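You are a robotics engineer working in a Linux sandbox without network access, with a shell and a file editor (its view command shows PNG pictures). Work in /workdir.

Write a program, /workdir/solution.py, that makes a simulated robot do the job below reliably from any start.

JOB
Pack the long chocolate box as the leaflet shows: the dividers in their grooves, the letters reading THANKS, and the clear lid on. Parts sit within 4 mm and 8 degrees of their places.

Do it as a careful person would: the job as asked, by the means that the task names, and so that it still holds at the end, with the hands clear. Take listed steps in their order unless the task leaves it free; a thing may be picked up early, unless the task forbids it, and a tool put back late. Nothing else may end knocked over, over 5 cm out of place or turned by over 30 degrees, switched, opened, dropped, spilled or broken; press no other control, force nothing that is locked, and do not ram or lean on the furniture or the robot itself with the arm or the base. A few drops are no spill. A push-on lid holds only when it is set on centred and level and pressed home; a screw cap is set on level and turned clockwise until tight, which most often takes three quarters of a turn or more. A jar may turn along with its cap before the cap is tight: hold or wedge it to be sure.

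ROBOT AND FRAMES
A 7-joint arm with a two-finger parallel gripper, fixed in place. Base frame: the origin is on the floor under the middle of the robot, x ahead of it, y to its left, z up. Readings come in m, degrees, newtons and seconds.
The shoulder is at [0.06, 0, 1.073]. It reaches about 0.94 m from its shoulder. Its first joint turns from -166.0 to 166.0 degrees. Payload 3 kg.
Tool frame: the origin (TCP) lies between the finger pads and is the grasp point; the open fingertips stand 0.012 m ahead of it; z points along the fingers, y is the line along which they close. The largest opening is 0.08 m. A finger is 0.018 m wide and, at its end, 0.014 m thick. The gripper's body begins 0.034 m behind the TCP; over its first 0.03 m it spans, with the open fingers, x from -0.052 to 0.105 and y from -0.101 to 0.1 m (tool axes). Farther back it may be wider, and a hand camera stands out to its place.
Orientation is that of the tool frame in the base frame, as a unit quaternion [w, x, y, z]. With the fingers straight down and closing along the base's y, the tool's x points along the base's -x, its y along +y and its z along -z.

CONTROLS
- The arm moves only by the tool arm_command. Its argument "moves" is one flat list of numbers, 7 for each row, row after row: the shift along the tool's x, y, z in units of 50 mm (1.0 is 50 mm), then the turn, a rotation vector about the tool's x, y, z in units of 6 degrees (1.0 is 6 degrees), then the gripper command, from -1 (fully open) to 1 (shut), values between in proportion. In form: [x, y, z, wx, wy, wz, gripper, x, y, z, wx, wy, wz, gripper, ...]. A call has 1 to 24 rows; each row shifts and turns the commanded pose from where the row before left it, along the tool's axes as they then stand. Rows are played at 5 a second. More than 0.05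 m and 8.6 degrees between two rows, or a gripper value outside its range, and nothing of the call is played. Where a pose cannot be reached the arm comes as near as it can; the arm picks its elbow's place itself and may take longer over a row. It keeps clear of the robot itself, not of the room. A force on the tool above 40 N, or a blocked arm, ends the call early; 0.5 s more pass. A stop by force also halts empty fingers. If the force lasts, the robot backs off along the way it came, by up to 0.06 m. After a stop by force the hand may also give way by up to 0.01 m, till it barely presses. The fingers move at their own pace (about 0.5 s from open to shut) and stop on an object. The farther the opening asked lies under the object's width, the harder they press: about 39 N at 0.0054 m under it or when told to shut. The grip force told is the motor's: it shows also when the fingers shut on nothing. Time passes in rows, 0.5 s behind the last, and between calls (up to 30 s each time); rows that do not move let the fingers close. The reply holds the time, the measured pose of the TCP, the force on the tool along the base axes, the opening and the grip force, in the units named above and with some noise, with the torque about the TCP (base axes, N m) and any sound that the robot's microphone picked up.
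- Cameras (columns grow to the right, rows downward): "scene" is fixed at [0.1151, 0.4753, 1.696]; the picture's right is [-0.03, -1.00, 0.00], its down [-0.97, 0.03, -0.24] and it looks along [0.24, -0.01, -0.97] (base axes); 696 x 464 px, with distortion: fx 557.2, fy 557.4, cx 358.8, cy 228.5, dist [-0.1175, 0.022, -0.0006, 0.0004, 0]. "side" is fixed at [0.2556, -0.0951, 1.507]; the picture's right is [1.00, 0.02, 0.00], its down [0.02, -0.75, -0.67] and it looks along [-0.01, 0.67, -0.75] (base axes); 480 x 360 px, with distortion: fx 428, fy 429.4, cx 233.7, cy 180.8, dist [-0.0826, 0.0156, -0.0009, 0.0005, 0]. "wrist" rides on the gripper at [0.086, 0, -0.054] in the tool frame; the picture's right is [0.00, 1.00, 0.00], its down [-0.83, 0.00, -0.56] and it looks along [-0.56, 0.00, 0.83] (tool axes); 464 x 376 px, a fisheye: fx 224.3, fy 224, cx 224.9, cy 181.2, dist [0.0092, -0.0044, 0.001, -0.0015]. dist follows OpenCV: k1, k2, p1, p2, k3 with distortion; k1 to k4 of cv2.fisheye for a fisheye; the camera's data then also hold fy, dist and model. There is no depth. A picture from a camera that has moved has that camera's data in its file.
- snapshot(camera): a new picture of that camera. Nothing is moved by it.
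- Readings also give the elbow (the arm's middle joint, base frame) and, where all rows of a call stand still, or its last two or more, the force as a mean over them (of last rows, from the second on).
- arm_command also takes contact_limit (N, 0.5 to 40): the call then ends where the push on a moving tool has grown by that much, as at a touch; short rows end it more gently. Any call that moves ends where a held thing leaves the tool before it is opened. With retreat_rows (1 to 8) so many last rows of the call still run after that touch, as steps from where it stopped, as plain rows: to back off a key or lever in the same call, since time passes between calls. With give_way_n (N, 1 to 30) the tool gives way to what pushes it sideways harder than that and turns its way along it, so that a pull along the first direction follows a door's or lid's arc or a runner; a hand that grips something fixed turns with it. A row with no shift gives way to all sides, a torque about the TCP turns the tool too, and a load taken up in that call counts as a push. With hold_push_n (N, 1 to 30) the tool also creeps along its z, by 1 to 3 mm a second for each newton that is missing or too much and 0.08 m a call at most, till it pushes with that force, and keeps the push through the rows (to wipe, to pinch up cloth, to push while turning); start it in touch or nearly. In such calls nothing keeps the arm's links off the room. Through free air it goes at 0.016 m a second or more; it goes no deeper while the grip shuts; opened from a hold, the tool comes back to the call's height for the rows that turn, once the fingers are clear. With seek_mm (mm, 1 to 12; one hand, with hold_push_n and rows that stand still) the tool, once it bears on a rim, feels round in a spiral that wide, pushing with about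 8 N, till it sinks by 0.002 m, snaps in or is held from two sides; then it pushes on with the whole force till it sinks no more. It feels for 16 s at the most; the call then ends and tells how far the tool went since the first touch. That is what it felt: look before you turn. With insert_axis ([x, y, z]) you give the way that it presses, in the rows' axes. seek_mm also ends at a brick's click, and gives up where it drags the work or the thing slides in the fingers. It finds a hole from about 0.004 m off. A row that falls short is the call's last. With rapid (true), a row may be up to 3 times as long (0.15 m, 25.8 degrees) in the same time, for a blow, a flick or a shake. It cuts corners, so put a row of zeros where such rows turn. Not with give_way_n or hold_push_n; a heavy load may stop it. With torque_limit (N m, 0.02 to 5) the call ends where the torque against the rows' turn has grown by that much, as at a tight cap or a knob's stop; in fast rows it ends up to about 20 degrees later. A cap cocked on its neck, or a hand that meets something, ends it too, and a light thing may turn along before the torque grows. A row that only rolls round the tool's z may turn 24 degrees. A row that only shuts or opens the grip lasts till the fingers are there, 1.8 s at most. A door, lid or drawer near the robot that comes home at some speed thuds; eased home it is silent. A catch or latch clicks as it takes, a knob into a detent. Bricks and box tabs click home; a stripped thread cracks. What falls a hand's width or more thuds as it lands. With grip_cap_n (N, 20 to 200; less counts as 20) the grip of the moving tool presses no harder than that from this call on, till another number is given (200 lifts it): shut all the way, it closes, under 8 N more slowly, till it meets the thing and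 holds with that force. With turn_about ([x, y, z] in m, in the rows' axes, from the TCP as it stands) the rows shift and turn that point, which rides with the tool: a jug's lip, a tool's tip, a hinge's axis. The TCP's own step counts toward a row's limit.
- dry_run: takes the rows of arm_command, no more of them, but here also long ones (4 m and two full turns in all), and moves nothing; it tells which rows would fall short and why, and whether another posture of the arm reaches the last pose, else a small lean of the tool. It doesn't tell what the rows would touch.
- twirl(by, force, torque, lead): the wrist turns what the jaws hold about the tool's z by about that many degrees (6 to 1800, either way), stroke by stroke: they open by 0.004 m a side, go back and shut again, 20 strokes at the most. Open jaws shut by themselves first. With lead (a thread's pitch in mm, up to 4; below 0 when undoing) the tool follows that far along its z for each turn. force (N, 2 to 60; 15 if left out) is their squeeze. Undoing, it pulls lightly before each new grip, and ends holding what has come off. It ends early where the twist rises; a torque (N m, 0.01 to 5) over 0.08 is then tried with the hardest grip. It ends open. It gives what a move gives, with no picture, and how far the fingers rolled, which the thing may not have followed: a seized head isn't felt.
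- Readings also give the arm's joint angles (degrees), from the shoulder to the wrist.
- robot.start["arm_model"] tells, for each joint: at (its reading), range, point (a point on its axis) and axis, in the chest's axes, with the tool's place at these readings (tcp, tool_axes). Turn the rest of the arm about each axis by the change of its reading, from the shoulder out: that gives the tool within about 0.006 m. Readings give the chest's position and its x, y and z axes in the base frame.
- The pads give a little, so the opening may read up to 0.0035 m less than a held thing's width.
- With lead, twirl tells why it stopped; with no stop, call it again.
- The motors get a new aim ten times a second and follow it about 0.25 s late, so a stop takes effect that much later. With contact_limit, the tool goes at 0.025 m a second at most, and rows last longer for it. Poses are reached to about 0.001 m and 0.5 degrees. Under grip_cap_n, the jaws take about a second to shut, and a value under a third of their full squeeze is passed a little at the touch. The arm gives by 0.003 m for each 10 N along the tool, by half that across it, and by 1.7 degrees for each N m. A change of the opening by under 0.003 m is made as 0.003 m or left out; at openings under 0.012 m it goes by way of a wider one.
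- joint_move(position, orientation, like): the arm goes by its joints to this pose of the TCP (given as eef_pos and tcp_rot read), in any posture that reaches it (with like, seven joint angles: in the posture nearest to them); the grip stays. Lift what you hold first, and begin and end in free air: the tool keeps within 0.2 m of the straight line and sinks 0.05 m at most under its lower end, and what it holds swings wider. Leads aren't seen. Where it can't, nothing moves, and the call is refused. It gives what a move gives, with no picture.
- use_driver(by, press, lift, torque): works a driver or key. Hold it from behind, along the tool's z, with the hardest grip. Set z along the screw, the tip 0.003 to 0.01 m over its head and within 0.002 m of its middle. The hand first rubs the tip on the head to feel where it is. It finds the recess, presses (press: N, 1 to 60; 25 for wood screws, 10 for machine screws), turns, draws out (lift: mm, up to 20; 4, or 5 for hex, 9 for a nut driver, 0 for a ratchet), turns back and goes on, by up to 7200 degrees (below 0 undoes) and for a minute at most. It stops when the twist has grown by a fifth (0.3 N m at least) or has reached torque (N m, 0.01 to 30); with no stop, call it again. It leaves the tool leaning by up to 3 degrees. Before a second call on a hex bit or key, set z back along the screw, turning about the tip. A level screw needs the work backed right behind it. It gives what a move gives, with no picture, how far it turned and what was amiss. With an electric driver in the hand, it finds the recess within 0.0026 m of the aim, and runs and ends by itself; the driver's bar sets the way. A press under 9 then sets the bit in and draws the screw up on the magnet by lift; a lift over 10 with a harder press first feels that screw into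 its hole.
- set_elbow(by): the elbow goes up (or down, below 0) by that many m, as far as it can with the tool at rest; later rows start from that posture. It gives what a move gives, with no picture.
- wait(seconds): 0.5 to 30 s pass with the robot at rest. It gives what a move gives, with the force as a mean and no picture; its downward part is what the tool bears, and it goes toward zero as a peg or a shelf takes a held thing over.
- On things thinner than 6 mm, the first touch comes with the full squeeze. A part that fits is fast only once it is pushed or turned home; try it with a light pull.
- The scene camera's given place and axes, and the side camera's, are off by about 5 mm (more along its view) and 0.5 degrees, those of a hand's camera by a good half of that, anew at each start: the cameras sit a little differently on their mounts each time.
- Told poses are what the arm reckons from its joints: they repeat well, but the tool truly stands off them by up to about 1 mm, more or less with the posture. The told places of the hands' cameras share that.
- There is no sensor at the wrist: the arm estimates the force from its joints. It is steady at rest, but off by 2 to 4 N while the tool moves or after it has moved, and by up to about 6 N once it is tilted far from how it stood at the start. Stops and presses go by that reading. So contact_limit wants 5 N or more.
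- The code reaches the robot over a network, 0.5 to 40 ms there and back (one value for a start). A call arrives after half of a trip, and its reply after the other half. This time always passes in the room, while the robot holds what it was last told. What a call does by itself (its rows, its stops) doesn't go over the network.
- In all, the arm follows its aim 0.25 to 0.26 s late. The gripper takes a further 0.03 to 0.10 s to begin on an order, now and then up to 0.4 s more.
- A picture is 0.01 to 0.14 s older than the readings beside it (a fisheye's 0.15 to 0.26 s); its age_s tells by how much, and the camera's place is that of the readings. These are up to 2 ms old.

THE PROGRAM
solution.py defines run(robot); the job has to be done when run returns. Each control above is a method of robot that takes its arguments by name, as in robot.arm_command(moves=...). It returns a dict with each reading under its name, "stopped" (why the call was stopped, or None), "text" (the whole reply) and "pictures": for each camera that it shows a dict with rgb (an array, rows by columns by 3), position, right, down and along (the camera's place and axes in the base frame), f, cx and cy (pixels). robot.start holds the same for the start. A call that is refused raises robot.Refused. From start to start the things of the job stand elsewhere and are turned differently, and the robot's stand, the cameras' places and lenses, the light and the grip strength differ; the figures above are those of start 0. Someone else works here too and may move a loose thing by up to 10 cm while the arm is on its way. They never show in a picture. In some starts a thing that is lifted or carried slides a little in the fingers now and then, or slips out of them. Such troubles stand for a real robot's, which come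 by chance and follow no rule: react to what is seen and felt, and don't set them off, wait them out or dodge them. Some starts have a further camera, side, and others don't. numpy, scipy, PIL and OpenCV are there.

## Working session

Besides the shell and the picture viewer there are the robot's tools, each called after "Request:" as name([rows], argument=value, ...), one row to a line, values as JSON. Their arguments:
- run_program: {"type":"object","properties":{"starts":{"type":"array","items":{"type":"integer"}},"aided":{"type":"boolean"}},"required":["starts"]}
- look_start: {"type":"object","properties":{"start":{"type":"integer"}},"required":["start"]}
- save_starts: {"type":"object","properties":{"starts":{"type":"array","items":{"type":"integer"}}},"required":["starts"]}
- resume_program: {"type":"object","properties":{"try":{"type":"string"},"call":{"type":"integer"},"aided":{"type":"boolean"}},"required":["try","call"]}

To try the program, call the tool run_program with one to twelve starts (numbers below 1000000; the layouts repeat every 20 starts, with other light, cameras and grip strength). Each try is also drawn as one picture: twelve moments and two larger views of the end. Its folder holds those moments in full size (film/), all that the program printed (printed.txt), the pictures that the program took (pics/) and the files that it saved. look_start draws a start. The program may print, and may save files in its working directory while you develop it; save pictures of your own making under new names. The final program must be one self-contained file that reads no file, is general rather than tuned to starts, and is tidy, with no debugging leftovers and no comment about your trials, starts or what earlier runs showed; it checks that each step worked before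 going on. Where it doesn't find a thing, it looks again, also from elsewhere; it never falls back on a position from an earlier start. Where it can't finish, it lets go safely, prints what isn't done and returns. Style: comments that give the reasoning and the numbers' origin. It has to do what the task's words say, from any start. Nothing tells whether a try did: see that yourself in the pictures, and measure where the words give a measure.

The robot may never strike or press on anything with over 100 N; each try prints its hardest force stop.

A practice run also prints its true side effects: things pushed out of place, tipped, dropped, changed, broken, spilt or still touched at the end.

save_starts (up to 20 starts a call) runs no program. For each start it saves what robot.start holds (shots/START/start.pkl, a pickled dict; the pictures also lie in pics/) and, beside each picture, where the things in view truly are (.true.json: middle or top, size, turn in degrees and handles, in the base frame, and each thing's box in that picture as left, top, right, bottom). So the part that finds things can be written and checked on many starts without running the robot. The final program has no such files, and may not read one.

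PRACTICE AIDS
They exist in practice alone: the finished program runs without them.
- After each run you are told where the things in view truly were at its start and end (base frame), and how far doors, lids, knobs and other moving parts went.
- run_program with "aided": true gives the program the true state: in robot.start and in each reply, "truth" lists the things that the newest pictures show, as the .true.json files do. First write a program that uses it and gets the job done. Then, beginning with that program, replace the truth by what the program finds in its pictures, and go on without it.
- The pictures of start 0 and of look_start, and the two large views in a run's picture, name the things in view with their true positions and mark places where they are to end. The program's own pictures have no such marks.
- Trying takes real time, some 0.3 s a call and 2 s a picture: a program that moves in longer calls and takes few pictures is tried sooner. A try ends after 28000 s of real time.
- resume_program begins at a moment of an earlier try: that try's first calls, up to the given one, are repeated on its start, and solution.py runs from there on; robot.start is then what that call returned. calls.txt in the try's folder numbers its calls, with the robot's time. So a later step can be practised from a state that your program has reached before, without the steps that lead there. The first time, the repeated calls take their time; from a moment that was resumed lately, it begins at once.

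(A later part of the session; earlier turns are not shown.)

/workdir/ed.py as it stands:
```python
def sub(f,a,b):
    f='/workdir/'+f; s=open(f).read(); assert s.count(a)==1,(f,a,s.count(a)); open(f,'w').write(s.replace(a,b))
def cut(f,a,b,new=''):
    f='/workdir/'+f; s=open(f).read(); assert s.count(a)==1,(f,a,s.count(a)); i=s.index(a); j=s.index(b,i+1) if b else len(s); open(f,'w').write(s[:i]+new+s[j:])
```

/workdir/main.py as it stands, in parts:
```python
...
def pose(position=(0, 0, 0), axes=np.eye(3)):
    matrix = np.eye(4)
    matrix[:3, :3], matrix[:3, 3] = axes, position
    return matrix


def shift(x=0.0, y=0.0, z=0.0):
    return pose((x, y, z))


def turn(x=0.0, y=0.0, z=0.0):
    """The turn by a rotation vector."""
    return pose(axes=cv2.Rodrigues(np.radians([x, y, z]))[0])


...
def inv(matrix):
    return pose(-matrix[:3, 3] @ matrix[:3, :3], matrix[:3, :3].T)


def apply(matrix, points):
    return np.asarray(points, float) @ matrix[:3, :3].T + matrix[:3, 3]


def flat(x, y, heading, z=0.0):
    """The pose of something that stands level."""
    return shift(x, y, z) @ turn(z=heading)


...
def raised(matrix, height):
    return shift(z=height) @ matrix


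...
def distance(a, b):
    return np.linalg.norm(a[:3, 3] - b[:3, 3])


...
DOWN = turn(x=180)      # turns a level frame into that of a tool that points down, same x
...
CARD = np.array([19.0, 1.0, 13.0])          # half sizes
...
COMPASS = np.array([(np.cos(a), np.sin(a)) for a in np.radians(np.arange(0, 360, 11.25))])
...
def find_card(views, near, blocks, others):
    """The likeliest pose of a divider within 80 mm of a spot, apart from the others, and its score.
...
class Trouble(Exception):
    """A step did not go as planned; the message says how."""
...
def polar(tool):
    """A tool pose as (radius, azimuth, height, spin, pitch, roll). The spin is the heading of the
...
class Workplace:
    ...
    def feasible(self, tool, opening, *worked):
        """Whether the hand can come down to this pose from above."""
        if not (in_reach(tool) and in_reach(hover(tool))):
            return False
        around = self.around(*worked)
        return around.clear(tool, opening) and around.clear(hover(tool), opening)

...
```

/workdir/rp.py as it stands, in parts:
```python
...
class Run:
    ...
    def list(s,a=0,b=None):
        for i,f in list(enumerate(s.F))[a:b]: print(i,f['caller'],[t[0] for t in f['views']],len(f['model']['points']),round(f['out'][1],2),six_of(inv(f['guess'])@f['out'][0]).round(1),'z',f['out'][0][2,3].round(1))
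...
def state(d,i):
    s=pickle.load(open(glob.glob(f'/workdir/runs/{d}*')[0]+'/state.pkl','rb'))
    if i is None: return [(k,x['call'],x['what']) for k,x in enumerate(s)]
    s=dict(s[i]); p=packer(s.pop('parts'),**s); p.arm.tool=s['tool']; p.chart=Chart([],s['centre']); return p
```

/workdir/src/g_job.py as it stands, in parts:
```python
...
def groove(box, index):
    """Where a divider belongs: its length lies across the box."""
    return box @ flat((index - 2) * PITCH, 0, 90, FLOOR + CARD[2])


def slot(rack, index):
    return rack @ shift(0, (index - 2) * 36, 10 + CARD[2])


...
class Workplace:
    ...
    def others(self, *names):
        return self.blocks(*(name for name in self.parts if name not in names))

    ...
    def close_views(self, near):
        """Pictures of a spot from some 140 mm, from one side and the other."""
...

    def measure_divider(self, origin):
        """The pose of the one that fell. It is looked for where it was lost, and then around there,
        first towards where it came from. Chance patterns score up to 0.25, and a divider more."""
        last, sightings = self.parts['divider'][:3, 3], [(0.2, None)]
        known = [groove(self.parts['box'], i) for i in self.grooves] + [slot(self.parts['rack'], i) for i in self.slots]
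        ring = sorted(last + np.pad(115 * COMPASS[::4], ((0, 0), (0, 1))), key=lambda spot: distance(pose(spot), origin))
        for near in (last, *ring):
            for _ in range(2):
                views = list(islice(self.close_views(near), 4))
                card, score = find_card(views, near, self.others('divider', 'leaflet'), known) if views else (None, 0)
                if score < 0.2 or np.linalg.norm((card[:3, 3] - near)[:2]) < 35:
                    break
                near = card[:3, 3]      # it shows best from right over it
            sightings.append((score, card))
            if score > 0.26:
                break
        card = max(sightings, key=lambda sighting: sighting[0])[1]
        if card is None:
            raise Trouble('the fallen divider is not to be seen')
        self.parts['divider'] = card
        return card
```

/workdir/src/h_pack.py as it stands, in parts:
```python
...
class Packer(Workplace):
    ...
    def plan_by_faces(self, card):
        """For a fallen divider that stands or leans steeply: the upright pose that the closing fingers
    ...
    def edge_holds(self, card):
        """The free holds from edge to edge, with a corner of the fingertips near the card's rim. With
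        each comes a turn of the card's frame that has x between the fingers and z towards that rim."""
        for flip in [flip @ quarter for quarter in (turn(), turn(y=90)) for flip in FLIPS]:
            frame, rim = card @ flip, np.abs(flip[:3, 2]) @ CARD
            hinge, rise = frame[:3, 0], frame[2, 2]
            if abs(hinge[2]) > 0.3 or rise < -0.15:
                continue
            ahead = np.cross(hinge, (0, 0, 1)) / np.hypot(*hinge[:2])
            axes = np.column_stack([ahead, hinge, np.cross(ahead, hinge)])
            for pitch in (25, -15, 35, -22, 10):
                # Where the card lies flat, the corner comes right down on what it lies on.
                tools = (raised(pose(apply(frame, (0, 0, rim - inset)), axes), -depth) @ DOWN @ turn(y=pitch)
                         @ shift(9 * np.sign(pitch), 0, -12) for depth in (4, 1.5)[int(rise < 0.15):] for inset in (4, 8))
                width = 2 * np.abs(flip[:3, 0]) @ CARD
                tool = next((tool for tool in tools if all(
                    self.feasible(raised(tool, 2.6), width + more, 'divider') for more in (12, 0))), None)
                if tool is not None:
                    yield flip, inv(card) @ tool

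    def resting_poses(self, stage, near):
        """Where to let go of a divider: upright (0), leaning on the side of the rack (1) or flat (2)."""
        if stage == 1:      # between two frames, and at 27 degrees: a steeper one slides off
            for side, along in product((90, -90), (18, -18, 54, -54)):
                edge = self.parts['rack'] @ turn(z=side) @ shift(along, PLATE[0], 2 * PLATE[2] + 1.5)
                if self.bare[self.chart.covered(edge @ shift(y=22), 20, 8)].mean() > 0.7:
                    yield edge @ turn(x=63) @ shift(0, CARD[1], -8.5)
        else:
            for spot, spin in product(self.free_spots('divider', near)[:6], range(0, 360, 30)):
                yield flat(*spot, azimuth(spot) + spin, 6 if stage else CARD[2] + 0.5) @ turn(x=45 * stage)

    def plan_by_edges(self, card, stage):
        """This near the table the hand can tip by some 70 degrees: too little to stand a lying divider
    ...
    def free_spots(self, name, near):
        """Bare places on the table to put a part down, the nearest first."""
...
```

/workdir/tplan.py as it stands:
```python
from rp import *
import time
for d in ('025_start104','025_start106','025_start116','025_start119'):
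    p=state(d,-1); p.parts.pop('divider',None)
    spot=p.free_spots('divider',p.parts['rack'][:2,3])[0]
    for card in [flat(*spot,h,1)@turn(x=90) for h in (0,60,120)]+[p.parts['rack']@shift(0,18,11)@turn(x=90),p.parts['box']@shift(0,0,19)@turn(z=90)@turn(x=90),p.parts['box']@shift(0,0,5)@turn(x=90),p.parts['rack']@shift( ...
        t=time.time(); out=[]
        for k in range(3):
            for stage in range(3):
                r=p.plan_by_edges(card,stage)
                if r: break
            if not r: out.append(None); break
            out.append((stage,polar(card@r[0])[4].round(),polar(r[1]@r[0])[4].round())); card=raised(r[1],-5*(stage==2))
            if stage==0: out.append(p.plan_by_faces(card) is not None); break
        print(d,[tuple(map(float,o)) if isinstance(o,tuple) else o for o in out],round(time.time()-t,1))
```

```bash
cd /workdir && python - <<'E'
from ed import *
f='src/h_pack.py'
cut(f,"            for pitch in (25, -15, 35, -22, 10):","    def resting_poses(",'''            width = 2 * np.abs(flip[:3, 0]) @ CARD
            for pitch, inset in product((25, -15, 35, -22, 10), (8, 4)):
                # Where the card lies flat, the corner comes right down on what it lies on.
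                for depth in (1.5,) if rise < 0.15 else (4, 1.5):
                    corner = raised(pose(apply(frame, (0, 0, rim - inset)), axes), -depth)
                    tool = corner @ DOWN @ turn(y=pitch) @ shift(9 * np.sign(pitch), 0, -12)
                    if all(self.feasible(raised(tool, 2.6), width + more, 'divider') for more in (12, 0)):
                        yield flip, inv(card) @ tool
                        break

''')
E
python build.py log rec && python tplan.py
```

```text
025_start104 [(1.0, -15.0, 12.0), (0.0, -15.0, 48.0), True] 0.7
025_start104 [(1.0, 10.0, 37.0), (0.0, -15.0, 48.0), True] 0.7
025_start104 [(1.0, 10.0, 37.0), (0.0, -15.0, 48.0), True] 0.7
025_start104 [(2.0, 10.0, 10.0), (1.0, 10.0, 37.0), (0.0, -15.0, 48.0), True] 1.9
025_start104 [(1.0, 10.0, 37.0), (0.0, -15.0, 48.0), True] 1.0
025_start104 [(2.0, 10.0, 10.0), (1.0, 10.0, 37.0), (0.0, -15.0, 48.0), True] 3.1
025_start104 [(1.0, 10.0, 37.0), (0.0, -15.0, 48.0), True] 0.4
025_start106 [(1.0, -15.0, 12.0), (0.0, -15.0, 48.0), True] 0.7
025_start106 [(1.0, 10.0, 37.0), (0.0, -15.0, 48.0), True] 1.0
025_start106 [(1.0, 10.0, 37.0), (0.0, -15.0, 48.0), True] 0.7
025_start106 [(2.0, 10.0, 10.0), (1.0, 10.0, 37.0), (0.0, -15.0, 48.0), True] 1.5
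025_start106 [(1.0, 10.0, 37.0), (0.0, -15.0, 48.0), True] 0.7
025_start106 [(2.0, 10.0, 10.0), (1.0, 10.0, 37.0), (0.0, -15.0, 48.0), True] 1.4
025_start106 [(1.0, 10.0, 37.0), (0.0, -15.0, 48.0), True] 0.4
025_start116 [(1.0, -15.0, 12.0), (0.0, -15.0, 48.0), True] 0.7
025_start116 [(1.0, 10.0, 37.0), (0.0, -15.0, 48.0), True] 0.6
025_start116 [(1.0, 10.0, 37.0), (0.0, -15.0, 48.0), True] 0.6
025_start116 [(2.0, 10.0, 10.0), (1.0, 10.0, 37.0), (0.0, -15.0, 48.0), True] 1.3
025_start116 [(1.0, 10.0, 37.0), (0.0, -15.0, 48.0), True] 0.6
025_start116 [(2.0, 10.0, 10.0), (1.0, 10.0, 37.0), (0.0, -15.0, 48.0), True] 2.0
025_start116 [None] 0.1
025_start119 [(1.0, -15.0, 12.0), (0.0, -15.0, 48.0), True] 0.8
025_start119 [(1.0, 10.0, 37.0), (0.0, -15.0, 48.0), True] 0.9
025_start119 [(1.0, 10.0, 37.0), (0.0, -15.0, 48.0), True] 0.7
025_start119 [(2.0, 10.0, 10.0), (1.0, -15.0, 12.0), (0.0, -15.0, 48.0), True] 1.8
025_start119 [(1.0, 10.0, 37.0), (0.0, -15.0, 48.0), True] 0.7
025_start119 [(2.0, 10.0, 10.0), (1.0, 10.0, 37.0), (0.0, -15.0, 48.0), True] 1.9
025_start119 [None] 0.1
```

Request:
run_program(starts=[104,106,116,119], aided=true)

```text
start 104: the program ran to its end; ended at 796 s after 407 calls; force stops 0; side effects: none; picture: runs/027_start104/film.png
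truly, at the start (base frame, m): long chocolate box middle [0.419, 0.15, 0.729], turned -42.0 degrees; card divider middle [0.391, 0.325, 0.743], turned -92.0 degrees; card divider middle [0.427, 0.323, 0.743], turned -92.0 degrees; card divider middle [0.463, 0.322, 0.743], turned -92.0 degrees; card divider middle [0.499, 0.32, 0.743], turned -92.0 degrees; card divider middle [0.535, 0.319, 0.743], turned -92.0 degrees; pink letter chocolate middle [0.522, -0.033, 0.732], turned -86.0 degrees; yellow letter chocolate middle [0.396, -0.226, 0.737], turned 162.0 degrees; green letter chocolate middle [0.33, -0.177, 0.732], turned -90.0 degrees; blue letter chocolate middle [0.595, -0.068, 0.732], turned 64.0 degrees; orange letter chocolate middle [0.409, 0.013, 0.732], turned 148.0 degrees; purple letter chocolate middle [0.446, -0.111, 0.74], turned -152.0 degrees; clear chocolate box lid middle [0.589, 0.09, 0.736], turned -90.0 degrees; setting board middle [0.465, -0.145, 0.724], turned -90.0 degrees; sealed wafer carton middle [0.55, -0.517, 0.791], turned -105.0 degrees
truly, at the end (base frame, m): long chocolate box middle [0.414, 0.152, 0.729], turned -41.0 degrees; card divider middle [0.361, 0.199, 0.737], turned -131.0 degrees; card divider middle [0.387, 0.175, 0.737], turned -131.0 degrees; card divider middle [0.463, 0.233, 0.721], turned -120.0 degrees; card divider middle [0.499, 0.32, 0.743], turned -92.0 degrees; card divider middle [0.535, 0.319, 0.743], turned -92.0 degrees; pink letter chocolate middle [0.522, -0.033, 0.732], turned -86.0 degrees; yellow letter chocolate middle [0.396, -0.226, 0.737], turned 162.0 degrees; green letter chocolate middle [0.33, -0.177, 0.732], turned -90.0 degrees; blue letter chocolate middle [0.595, -0.068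, 0.732], turned 64.0 degrees; orange letter chocolate middle [0.409, 0.013, 0.732], turned 148.0 degrees; purple letter chocolate middle [0.446, -0.111, 0.74], turned -152.0 degrees; clear chocolate box lid middle [0.589, 0.09, 0.736], turned -90.0 degrees; divider rack middle [0.463, 0.322, 0.729], turned -92.0 degrees; chocolate leaflet middle [0.745, 0.057, 0.853], turned -92.0 degrees; setting board middle [0.465, -0.145, 0.724], turned -90.0 degrees
truly, parts that move: top small-parts cabinet drawer slides from 0 (shut) to 315 (open) mm: 0 at the start, 0 to 0 on the way, 0 at the end
)
Trouble: there is no way to take the fallen divider.
   card [401.7 175.8  12.7] lean 68.0 x up -21.0 pic 29 call 134 truth (array([401., 176.,  14.]), 83, -113.0)
Trouble: there is no way to take the fallen divider.
   card [402.  176.1  13.3] lean 67.0 x up -22.0 pic 33 call 148 truth (array([401., 176.,  14.]), 83, -113.0)
Trouble: there is no way to take the fallen divider.
   card [402.  175.8  13.6] lean 67.0 x up -22.0 pic 37 call 162 truth (array([401., 176.,  14.]), 83, -113.0)
      edges 2 [ 30. 214.  10.] [20. 91. 33.]
   card [472.4 229.8   1. ] lean 90.0 x up -0.0 pic 41 call 190 truth (array([472., 229.,   1.]), 90, 115.0)
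      edges 1 [ 13. 356.  10.] [ 24. 222.  37.]
   card [410.9 362.2   6.7] lean -64.0 x up 0.0 pic 45 call 219 truth (array([410., 362.,   7.]), 117, -2.0)
      edges 0 [ 22. 222. -22.] [ 21. 269.  42.]
   card [370.9 409.3  13. ] lean 0.0 x up 0.0 pic 49 call 247 truth (array([371., 408.,  13.]), 180, 54.0)
      faces [ 25. 362.  -0.] ()
Trouble: the arm cannot tip the divider into its place.
  done 294
2 table
   card [464. 234.   1.] lean 90.0 x up -0.0 pic 61 call 320 truth (array([463., 233.,   1.]), 90, -120.0)
Trouble: there is no way to take the fallen divider.
solution.py:2005: RuntimeWarning: invalid value encountered in arcsin
  c=_md(self,o); print('   card',c[:3,3].round(1),'lean',np.degrees(np.arcsin(c[2,1])).round(),'x up',np.degrees(np.arcsin(c[2,0])).round(),'pic',_N[0],'call',_CALL[0],'truth',_truth(self.robot,self.arm,c[:3,3])); return c
   card [464.2 233.8   1. ] lean nan x up 0.0 pic 65 call 334 truth (array([463., 233.,   1.]), 90, -120.0)
Trouble: there is no way to take the fallen divider.
   card [464.  233.7   1. ] lean 90.0 x up -0.0 pic 69 call 348 truth (array([463., 233.,   1.]), 90, -120.0)
Trouble: there is no way to take the fallen divider.
   card [464.1 233.9   1. ] lean 90.0 x up 0.0 pic 73 call 362 truth (array([463., 233.,   1.]), 90, -120.0)
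Trouble: there is no way to take the fallen divider.
   card [464.3 234.    1. ] lean 90.0 x up 0.0 pic 77 call 376 truth (array([463., 233.,   1.]), 90, -120.0)
Trouble: there is no way to take the fallen divider.
   card [464.4 233.6   1. ] lean 90.0 x up 0.0 pic 81 call 390 truth (array([463., 233.,   1.]), 90, -120.0)
Trouble: there is no way to take the fallen divider.
   card [464.3 233.8   1. ] lean 90.0 x up 0.0 pic 85 call 404 truth (array([463., 233.,   1.]), 90, -120.0)
Trouble: there is no way to take the fallen divider.
GAVE UP

start 106: the program ran to its end; ended at 1633 s after 953 calls; force stops 0; side effects: none; picture: runs/027_start106/film.png
truly, at the start (base frame, m): long chocolate box middle [0.535, 0.12, 0.729], turned -90.0 degrees; card divider middle [0.437, 0.369, 0.743], turned -82.0 degrees; card divider middle [0.473, 0.375, 0.743], turned -82.0 degrees; card divider middle [0.509, 0.38, 0.743], turned -82.0 degrees; card divider middle [0.544, 0.385, 0.743], turned -82.0 degrees; card divider middle [0.58, 0.391, 0.743], turned -82.0 degrees; pink letter chocolate middle [0.368, -0.005, 0.732], turned -161.0 degrees; yellow letter chocolate middle [0.4, 0.124, 0.732], turned 81.0 degrees; green letter chocolate middle [0.664, -0.18, 0.736], turned -97.0 degrees; blue letter chocolate middle [0.389, 0.252, 0.732], turned -28.0 degrees; orange letter chocolate middle [0.508, -0.177, 0.735], turned 179.0 degrees; purple letter chocolate middle [0.456, 0.064, 0.732], turned -81.0 degrees; clear chocolate box lid middle [0.633, 0.149, 0.736], turned -76.0 degrees; divider rack middle [0.509, 0.38, 0.729], turned -82.0 degrees
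truly, at the end (base frame, m): long chocolate box middle [0.54, 0.119, 0.729], turned -93.0 degrees; card divider middle [0.543, 0.19, 0.737], turned 177.0 degrees; card divider middle [0.542, 0.154, 0.737], turned -2.0 degrees; card divider middle [0.539, 0.118, 0.725], turned 88.0 degrees; card divider middle [0.544, 0.385, 0.743], turned -81.0 degrees; card divider middle [0.579, 0.39, 0.743], turned -81.0 degrees; pink letter chocolate middle [0.368, -0.005, 0.732], turned -161.0 degrees; yellow letter chocolate middle [0.4, 0.124, 0.732], turned 81.0 degrees; green letter chocolate middle [0.664, -0.18, 0.736], turned -97.0 degrees; blue letter chocolate middle [0.389, 0.252, 0.732], turned -28.0 degrees; orange letter chocolate middle [0.508, -0.177, 0.735], turned 179.0 degrees; purple letter chocolate middle [0.456, 0.064, 0.732], turned -81.0 degrees; clear chocolate box lid middle [0.619, 0.208, 0.736], turned -76.0 degrees; divider rack middle [0.508, 0.38, 0.729], turned -81.0 degrees; chocolate leaflet middle [0.799, 0.12, 0.853], turned -90.0 degrees; setting board middle [0.576, -0.088, 0.724], turned -97.0 degrees
truly, parts that move: top small-parts cabinet drawer slides from 0 (shut) to 315 (open) mm: 0 at the start, 0 to 0 on the way, 0 at the end
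0 table
   card [505.  294.5   1. ] lean 90.0 x up 0.0 pic 12 call 49 truth (array([505., 294.,   1.]), 90, -97.0)
      edges 1 [ 13. 320.  10.] [ 24. 238.  37.]
   card [556.4 425.4   6.9] lean 67.0 x up 0.0 pic 16 call 77 truth (array([556., 426.,   7.]), 117, -171.0)
      edges 0 [ 22. 238. -22.] [ 20. 269.  45.]
   card [436.9 454.6  13. ] lean 0.0 x up 0.0 pic 20 call 105 truth None
      faces [ 25. 361.  -0.] ()
  done 136
1 box
   card [496.6  73.6  11.3] lean 62.0 x up -25.0 pic 29 call 162 truth (array([496.,  74.,  12.]), 102, 152.0)
      edges 2 [ 29. 151.  10.] [20. 92. 36.]
   card [416.  -64.1   1. ] lean 90.0 x up 0.0 pic 33 call 190 truth (array([416., -64.,   1.]), 90, 82.0)
      edges 1 [ 13. 362. -15.] [ 19. 236.  12.]
   card [520.5 420.2   6.8] lean 66.0 x up 1.0 pic 37 call 219 truth (array([520., 421.,   7.]), 116, 9.0)
      edges 0 [ 22. 236. -22.] [ 20. 269.  44.]
   card [437.1 455.2  13. ] lean 0.0 x up 0.0 pic 41 call 247 truth (array([437., 455.,  13.]), 180, 49.0)
      faces [ 25. 360.  -0.] ()
  done 278
2 box
   card [529.3 171.8  22.6] lean 73.0 x up -6.0 pic 70 call 364 truth (array([534., 155.,  17.]), 180, 0.0)
      edges 2 [ 35. 248.  10.] [19. 91. 16.]
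Trouble: the fingers did not get the divider.
   card [541.5 169.3  20.3] lean 79.0 x up 6.0 pic 110 call 495 truth (array([542., 154.,  17.]), 180, -2.0)
Trouble: there is no way to take the fallen divider.
   card [537.4 172.2  25.6] lean 87.0 x up 3.0 pic 114 call 509 truth (array([543., 190.,  17.]), 180, 177.0)
      edges 2 [ 38. 247.  10.] [18. 90. 13.]
Trouble: the fingers did not get the divider.
   card [524.5 111.1  19.5] lean -34.0 x up -44.0 pic 154 call 640 truth (array([539., 118.,   5.]), 90, 88.0)
      faces [ 38. 254.   0.] ()
Trouble: the fingers did not get the divider.
   card [502.6  93.1  13.3] lean -34.0 x up -31.0 pic 194 call 770 truth (array([539., 118.,   5.]), 90, 88.0)
      faces [ 31. 255.   0.] ()
Trouble: the fingers did not get the divider.
   card [541.9 206.3  19. ] lean -47.0 x up -29.0 pic 230 call 888 truth (array([543., 190.,  17.]), 180, 177.0)
Trouble: there is no way to take the fallen divider.
   card [542.6 208.8  18.1] lean 63.0 x up -16.0 pic 250 call 950 truth (array([543., 190.,  17.]), 180, 177.0)
Trouble: there is no way to take the fallen divider.
GAVE UP

start 116: the program ran to its end; ended at 218 s after 148 calls; force stops 0; side effects: none; picture: runs/027_start116/film.png
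truly, at the start (base frame, m): long chocolate box middle [0.401, -0.257, 0.729], turned -136.0 degrees; card divider middle [0.458, 0.023, 0.743], turned -144.0 degrees; card divider middle [0.479, -0.006, 0.743], turned -144.0 degrees; card divider middle [0.5, -0.035, 0.743], turned -144.0 degrees; card divider middle [0.521, -0.064, 0.743], turned -144.0 degrees; card divider middle [0.542, -0.094, 0.743], turned -144.0 degrees; pink letter chocolate middle [0.176, -0.271, 0.732], turned -7.0 degrees; yellow letter chocolate middle [0.321, -0.239, 0.732], turned -98.0 degrees; green letter chocolate middle [0.226, -0.228, 0.732], turned -35.0 degrees; blue letter chocolate middle [0.347, -0.518, 0.732], turned 13.0 degrees; orange letter chocolate middle [0.403, -0.352, 0.732], turned 140.0 degrees; purple letter chocolate middle [0.334, -0.125, 0.732], turned -16.0 degrees; clear chocolate box lid middle [0.505, -0.334, 0.736], turned -134.0 degrees; divider rack middle [0.5, -0.035, 0.729], turned -144.0 degrees; chocolate leaflet middle [0.593, -0.471, 0.853], turned -135.0 degrees
truly, at the end (base frame, m): long chocolate box middle [0.401, -0.257, 0.729], turned -136.0 degrees; card divider middle [0.394, -0.217, 0.733], turned 89.0 degrees; card divider middle [0.479, -0.006, 0.743], turned -144.0 degrees; card divider middle [0.5, -0.035, 0.743], turned -144.0 degrees; card divider middle [0.521, -0.064, 0.743], turned -144.0 degrees; card divider middle [0.542, -0.094, 0.743], turned -144.0 degrees; pink letter chocolate middle [0.176, -0.271, 0.732], turned -7.0 degrees; yellow letter chocolate middle [0.321, -0.239, 0.732], turned -98.0 degrees; green letter chocolate middle [0.226, -0.228, 0.732], turned -35.0 degrees; blue letter chocolate middle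 [0.347, -0.518, 0.732], turned 13.0 degrees; orange letter chocolate middle [0.403, -0.352, 0.732], turned 140.0 degrees; purple letter chocolate middle [0.334, -0.125, 0.732], turned -16.0 degrees; clear chocolate box lid middle [0.505, -0.334, 0.736], turned -134.0 degrees; divider rack middle [0.5, -0.035, 0.729], turned -144.0 degrees; setting board middle [0.262, -0.396, 0.724], turned -135.0 degrees; chocolate leaflet middle [0.593, -0.471, 0.853], turned -135.0 degrees
truly, parts that move: top small-parts cabinet drawer slides from 0 (shut) to 315 (open) mm: 0 at the start, 0 to 0 on the way, 0 at the end
0 box
   card [ 393.5 -216.9   13.5] lean -57.0 x up -26.0 pic 16 call 61 truth (array([ 394., -217.,   13.]), 110, 89.0)
Trouble: there is no way to take the fallen divider.
   card [ 393.7 -216.9   13.1] lean -58.0 x up -25.0 pic 20 call 75 truth (array([ 394., -217.,   13.]), 110, 89.0)
Trouble: there is no way to take the fallen divider.
   card [ 393.9 -216.6   13.4] lean 57.0 x up -25.0 pic 24 call 89 truth (array([ 394., -217.,   13.]), 110, 89.0)
Trouble: there is no way to take the fallen divider.
   card [ 393.9 -216.6   13.5] lean -57.0 x up -26.0 pic 28 call 103 truth (array([ 394., -217.,   13.]), 110, 89.0)
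Trouble: there is no way to take the fallen divider.
   card [ 394.2 -217.    12.7] lean -59.0 x up -23.0 pic 32 call 117 truth (array([ 394., -217.,   13.]), 110, 89.0)
Trouble: there is no way to take the fallen divider.
   card [ 393.9 -216.9   13.7] lean -56.0 x up -27.0 pic 36 call 131 truth (array([ 394., -217.,   13.]), 110, 89.0)
Trouble: there is no way to take the fallen divider.
   card [ 393.6 -216.7   13.4] lean -57.0 x up -26.0 pic 40 call 145 truth (array([ 394., -217.,   13.]), 110, 89.0)
Trouble: there is no way to take the fallen divider.
GAVE UP

start 119: the program ran to its end; ended at 196 s after 136 calls; force stops 0; side effects: none; picture: runs/027_start119/film.png
truly, at the start (base frame, m): long chocolate box middle [0.507, 0.18, 0.729], turned -90.0 degrees; card divider middle [0.494, 0.387, 0.743], turned -96.0 degrees; card divider middle [0.53, 0.383, 0.743], turned -96.0 degrees; card divider middle [0.565, 0.379, 0.743], turned -96.0 degrees; card divider middle [0.601, 0.375, 0.743], turned -96.0 degrees; card divider middle [0.637, 0.371, 0.743], turned -96.0 degrees; pink letter chocolate middle [0.435, 0.057, 0.732], turned 101.0 degrees; yellow letter chocolate middle [0.427, 0.254, 0.732], turned 167.0 degrees; green letter chocolate middle [0.639, -0.129, 0.739], turned -136.0 degrees; blue letter chocolate middle [0.612, 0.27, 0.732], turned 36.0 degrees; orange letter chocolate middle [0.588, 0.128, 0.732], turned -164.0 degrees; purple letter chocolate middle [0.583, 0.061, 0.732], turned -176.0 degrees; clear chocolate box lid middle [0.693, 0.173, 0.736], turned -90.0 degrees; setting board middle [0.55, -0.062, 0.724], turned -87.0 degrees
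truly, at the end (base frame, m): long chocolate box middle [0.507, 0.18, 0.729], turned -90.0 degrees; card divider middle [0.535, 0.389, 0.743], turned -92.0 degrees; card divider middle [0.528, 0.383, 0.743], turned -96.0 degrees; card divider middle [0.564, 0.379, 0.743], turned -96.0 degrees; card divider middle [0.6, 0.375, 0.743], turned -96.0 degrees; card divider middle [0.636, 0.371, 0.743], turned -96.0 degrees; pink letter chocolate middle [0.435, 0.057, 0.732], turned 101.0 degrees; yellow letter chocolate middle [0.427, 0.254, 0.732], turned 167.0 degrees; green letter chocolate middle [0.639, -0.129, 0.739], turned -136.0 degrees; blue letter chocolate middle [0.612, 0.27, 0.732], turned 36.0 degrees; orange letter chocolate middle [0.588, 0.128, 0.732], turned -164.0 degrees; purple letter chocolate middle [0.583, 0.061, 0.732], turned -176.0 degrees; clear chocolate box lid middle [0.693, 0.173, 0.736], turned -90.0 degrees; divider rack middle [0.564, 0.379, 0.729], turned -96.0 degrees; chocolate leaflet middle [0.843, 0.158, 0.853], turned -91.0 degrees
truly, parts that move: top small-parts cabinet drawer slides from 0 (shut) to 315 (open) mm: 0 at the start, 0 to 0 on the way, 0 at the end
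0 rack
   card [534.3 388.9  22.8] lean -22.0 x up 0.0 pic 12 call 49 truth (array([535., 389.,  23.]), 18, -92.0)
Trouble: there is no way to take the fallen divider.
   card [534.3 388.9  22.7] lean -21.0 x up 1.0 pic 16 call 63 truth (array([535., 389.,  23.]), 18, -92.0)
Trouble: there is no way to take the fallen divider.
   card [534.3 388.6  22.5] lean -21.0 x up 0.0 pic 20 call 77 truth (array([535., 389.,  23.]), 18, -92.0)
Trouble: there is no way to take the fallen divider.
   card [534.3 388.5  22.7] lean -21.0 x up 1.0 pic 24 call 91 truth (array([535., 389.,  23.]), 18, -92.0)
Trouble: there is no way to take the fallen divider.
   card [534.3 388.4  23.1] lean -22.0 x up -1.0 pic 28 call 105 truth (array([535., 389.,  23.]), 18, -92.0)
Trouble: there is no way to take the fallen divider.
   card [534.3 388.5  22.7] lean -23.0 x up -0.0 pic 32 call 119 truth (array([535., 389.,  23.]), 18, -92.0)
Trouble: there is no way to take the fallen divider.
   card [534.3 388.1  22.7] lean -22.0 x up -1.0 pic 36 call 133 truth (array([535., 389.,  23.]), 18, -92.0)
Trouble: there is no way to take the fallen divider.
GAVE UP
```

```bash
cd /workdir && python - <<'E'
from ed import *
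f='src/h_pack.py'
sub(f,"if abs(hinge[2]) > 0.3 or rise < -0.15:","if abs(hinge[2]) > 0.5 or rise < -0.15:")
sub(f,"product((25, -15, 35, -22, 10), (8, 4))","product((25, -15, 35, -22, 10, 2, -2), (8, 4))")
cut('src/g_job.py',"    def measure_divider(",None,'''    def measure_divider(self, origin):
        """The pose of the one that fell. It is looked for where it was lost, and then around there,
        first towards where it came from."""
        last = self.parts['divider'][:3, 3]
        known = [groove(self.parts['box'], i) for i in self.grooves] + [slot(self.parts['rack'], i) for i in self.slots]
        ring = sorted(last + np.pad(115 * COMPASS[::4], ((0, 0), (0, 1))), key=lambda spot: distance(pose(spot), origin))
        for near in (last, *ring):
            for _ in range(2):
                views = list(islice(self.close_views(near), 4))
                card, score = find_card(views, near, self.others('divider', 'leaflet'), known) if views else (None, 0)
                if score > 0.26 and np.linalg.norm((card[:3, 3] - near)[:2]) < 35:      # chance scores up to 0.25
                    self.parts['divider'] = card
                    return card
                if score < 0.22:
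                    break
                near = card[:3, 3]      # it shows best from right over it
        raise Trouble('the fallen divider is not to be seen')
''')
E
python build.py log rec; cat > t.py <<'E'
from rp import *
p=state('027_start104',-1); p.parts.pop('divider',None)
card=flat(464,234,-120,1)@turn(x=90)
print(len(list(p.edge_holds(card))),[p.plan_by_edges(card,s) is not None for s in range(3)])
for flip,hold in p.edge_holds(card): print(flip[0,0].round(),polar(card@hold).round())
for rest in p.resting_poses(1,0): print(rest[:3,3].round(1), p.plan_by_edges(rest,0) is not None)
print(apply(inv(p.parts['box']),card[:3,3]),apply(inv(p.parts['rack']),card[:3,3]))
p=state('027_start119',-1); p.parts.pop('divider',None)
for s in (1,-1):
    card=flat(534.3,388.6,-92,22.7)@turn(x=21*s); print(apply(inv(p.parts['rack'])@card,(0,0,13)),p.plan_by_faces(card) is not None,[p.plan_by_edges(card,s) is not None for s in range(3)])
E
python t.py
```

```text
58 [False, True, True]
1.0 [463.  31.  14. 119.  25.  -0.]
1.0 [467.  30.  13. 120. -15.  -0.]
1.0 [465.  30.  13. 120. -15.  -0.]
1.0 [464.  31.  14. 119.  35.  -0.]
1.0 [462.  31.  14. 119.  35.  -0.]
1.0 [461.  31.  13. 119.  10.  -0.]
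1.0 [459.  32.  13. 118.  10.  -0.]
1.0 [460.  32.  12. 118.   2.  -0.]
1.0 [458.  32.  12. 118.   2.  -0.]
1.0 [469.  30.  12. 120.  -2.  -0.]
1.0 [467.  30.  12. 120.  -2.  -0.]
1.0 [468.  30.  14. 120.  25.  -0.]
1.0 [470.  29.  14. 121.  25.  -0.]
1.0 [472.  29.  13. 121. -15.  -0.]
1.0 [474.  29.  13. 121. -15.  -0.]
1.0 [469.  30.  14. 120.  35.  -0.]
1.0 [471.  29.  14. 121.  35.  -0.]
1.0 [466.  30.  13. 120.  10.  -0.]
1.0 [468.  30.  13. 120.  10.  -0.]
1.0 [465.  30.  12. 120.   2.  -0.]
1.0 [467.  30.  12. 120.   2.  -0.]
1.0 [474.  29.  12. 121.  -2.  -0.]
1.0 [476.  28.  12. 122.  -2.  -0.]
-1.0 [471.  29.  14. 301.  25.  -0.]
-1.0 [473.  29.  14. 301.  25.  -0.]
-1.0 [473.  29.  13. 301.  10.  -0.]
-1.0 [475.  28.  13. 302.  10.  -0.]
-1.0 [474.  29.  12. 301.   2.  -0.]
-1.0 [476.  28.  12. 302.   2.  -0.]
-1.0 [465.  30.  12. 300.  -2.  -0.]
-1.0 [467.  30.  12. 300.  -2.  -0.]
-1.0 [466.  30.  14. 300.  25.  -0.]
-1.0 [464.  31.  14. 299.  25.  -0.]
-1.0 [460.  32.  13. 298. -15.  -0.]
-1.0 [468.  30.  13. 300.  10.  -0.]
-1.0 [466.  30.  13. 300.  10.  -0.]
-1.0 [469.  30.  12. 300.   2.  -0.]
-1.0 [467.  30.  12. 300.   2.  -0.]
-1.0 [460.  32.  12. 298.  -2.  -0.]
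-1.0 [458.  32.  12. 298.  -2.  -0.]
0.0 [455.  29.  14. 211.  25.  -0.]
0.0 [451.  29.  14. 211.  25.  -0.]
0.0 [457.  29.  14. 211.  35.  -0.]
0.0 [454.  29.  14. 211.  35.  -0.]
0.0 [452.  29.  13. 211.  10.  -0.]
0.0 [448.  29.  13. 211.  10.  -0.]
0.0 [450.  29.  12. 211.   2.  -0.]
0.0 [447.  29.  12. 211.   2.  -0.]
0.0 [465.  30.  12. 210.  -2.  -0.]
0.0 [461.  30.  12. 210.  -2.  -0.]
-0.0 [474.  31.  14. 209.  25.  -0.]
-0.0 [477.  31.  14. 209.  25.  -0.]
-0.0 [471.  30.  13. 210.  10.  -0.]
-0.0 [474.  31.  13. 209.  10.  -0.]
-0.0 [469.  30.  12. 210.   2.  -0.]
-0.0 [472.  30.  12. 210.   2.  -0.]
-0.0 [484.  31.  12. 209.  -2.  -0.]
-0.0 [487.  31.  12. 209.  -2.  -0.]
[483.2 360.2   8.6] True
[447.2 361.5   8.6] True
[519.2 358.8   8.6] True
[411.3 362.9   8.6] True
[444.3 285.5   8.6] False
[480.3 284.2   8.6] False
[408.4 286.9   8.6] False
[516.3 282.8   8.6] False
[-16.57507242  93.51851284   0.85814163] [88.77489829  3.59322366  0.90429682]
[ -4.80327522 -36.12798067  36.51209339] False [True, False, False]
[ -5.50852508 -26.83714262  36.51209339] False [True, False, False]
```

```bash
cd /workdir && cat > t.py <<'E'
from rp import *
p=state('027_start104',-1)
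print(state('027_start104',None), p.parts['divider'].round())
card=flat(464,234,-120,1)@turn(x=90); p.parts['divider']=card
print(len(list(p.edge_holds(card))),[p.plan_by_edges(card,s) is not None for s in range(3)])
for rest in p.resting_poses(1,0): print(rest[:3,3].round(1), p.plan_by_edges(rest,0) is not None)
print(p.free_spots('divider',card[:2,3]))
E
python t.py; sed -n 1,14p runs/027_start104/printed.txt
```

```text
[(0, 0, ('survey',)), (1, 36, ('place_divider', 0)), (2, 93, ('place_divider', 1)), (3, 307, ('place_divider', 2))] [[ -1.   1.   0. 482.]
 [ -1.  -1.   0. 229.]
 [  0.   0.   1.  13.]
 [  0.   0.   0.   1.]]
55 [False, False, False]
[483.2 360.2   8.6] False
[447.2 361.5   8.6] False
[519.2 358.8   8.6] False
[411.3 362.9   8.6] False
[444.3 285.5   8.6] False
[480.3 284.2   8.6] False
[408.4 286.9   8.6] False
[516.3 282.8   8.6] False
[array([471.99396336, 228.24082015]), array([511.99396336, 188.24082015]), array([311.99396336, 288.24082015]), array([311.99396336, 348.24082015]), array([471.99396336, 428.24082015]), array([371.99396336, 408.24082015]), array([611.99396336, 288.24082015]), array([411.99396336, 448.24082015]), array([311.99396336, 408.24082015]), array([351.99396336, 468.24082015]), array([551.99396336, 408.24082015]), array([611.99396336, 348.24082015]), array([351.99396336,  88.24082015]), array([391.99396336, 508.24082015])]
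0 rack
   card [458.4 300.7  21.9] lean 24.0 x up 1.0 pic 12 call 49 truth (array([457., 300.,  22.]), 25, -70.0)
      faces [ 35. 262.  14.] ()
  done 80
1 box
   card [401.8 176.5  13.5] lean 67.0 x up -22.0 pic 21 call 106 truth (array([401., 176.,  14.]), 83, -113.0)
Trouble: there is no way to take the fallen divider.
   card [401.9 176.   13.3] lean 68.0 x up -21.0 pic 25 call 120 truth (array([401., 176.,  14.]), 83, -113.0)
Trouble: there is no way to take the fallen divider.
   card [401.7 175.8  12.7] lean 68.0 x up -21.0 pic 29 call 134 truth (array([401., 176.,  14.]), 83, -113.0)
Trouble: there is no way to take the fallen divider.
   card [402.  176.1  13.3] lean 67.0 x up -22.0 pic 33 call 148 truth (array([401., 176.,  14.]), 83, -113.0)
Trouble: there is no way to take the fallen divider.
   card [402.  175.8  13.6] lean 67.0 x up -22.0 pic 37 call 162 truth (array([401., 176.,  14.]), 83, -113.0)
```

```bash
cd /workdir && python - <<'E'
from ed import *
f='src/h_pack.py'
sub(f,"self.free_spots('divider', near)[:6]","self.free_spots('divider', near)")
E
python build.py log rec; time python t.py; python tplan.py | awk '{print $NF}' | xargs
```

```text
Still running in the background as job /tmp/bash_jobs.1000/a62a0258234c (pid 7758).
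```

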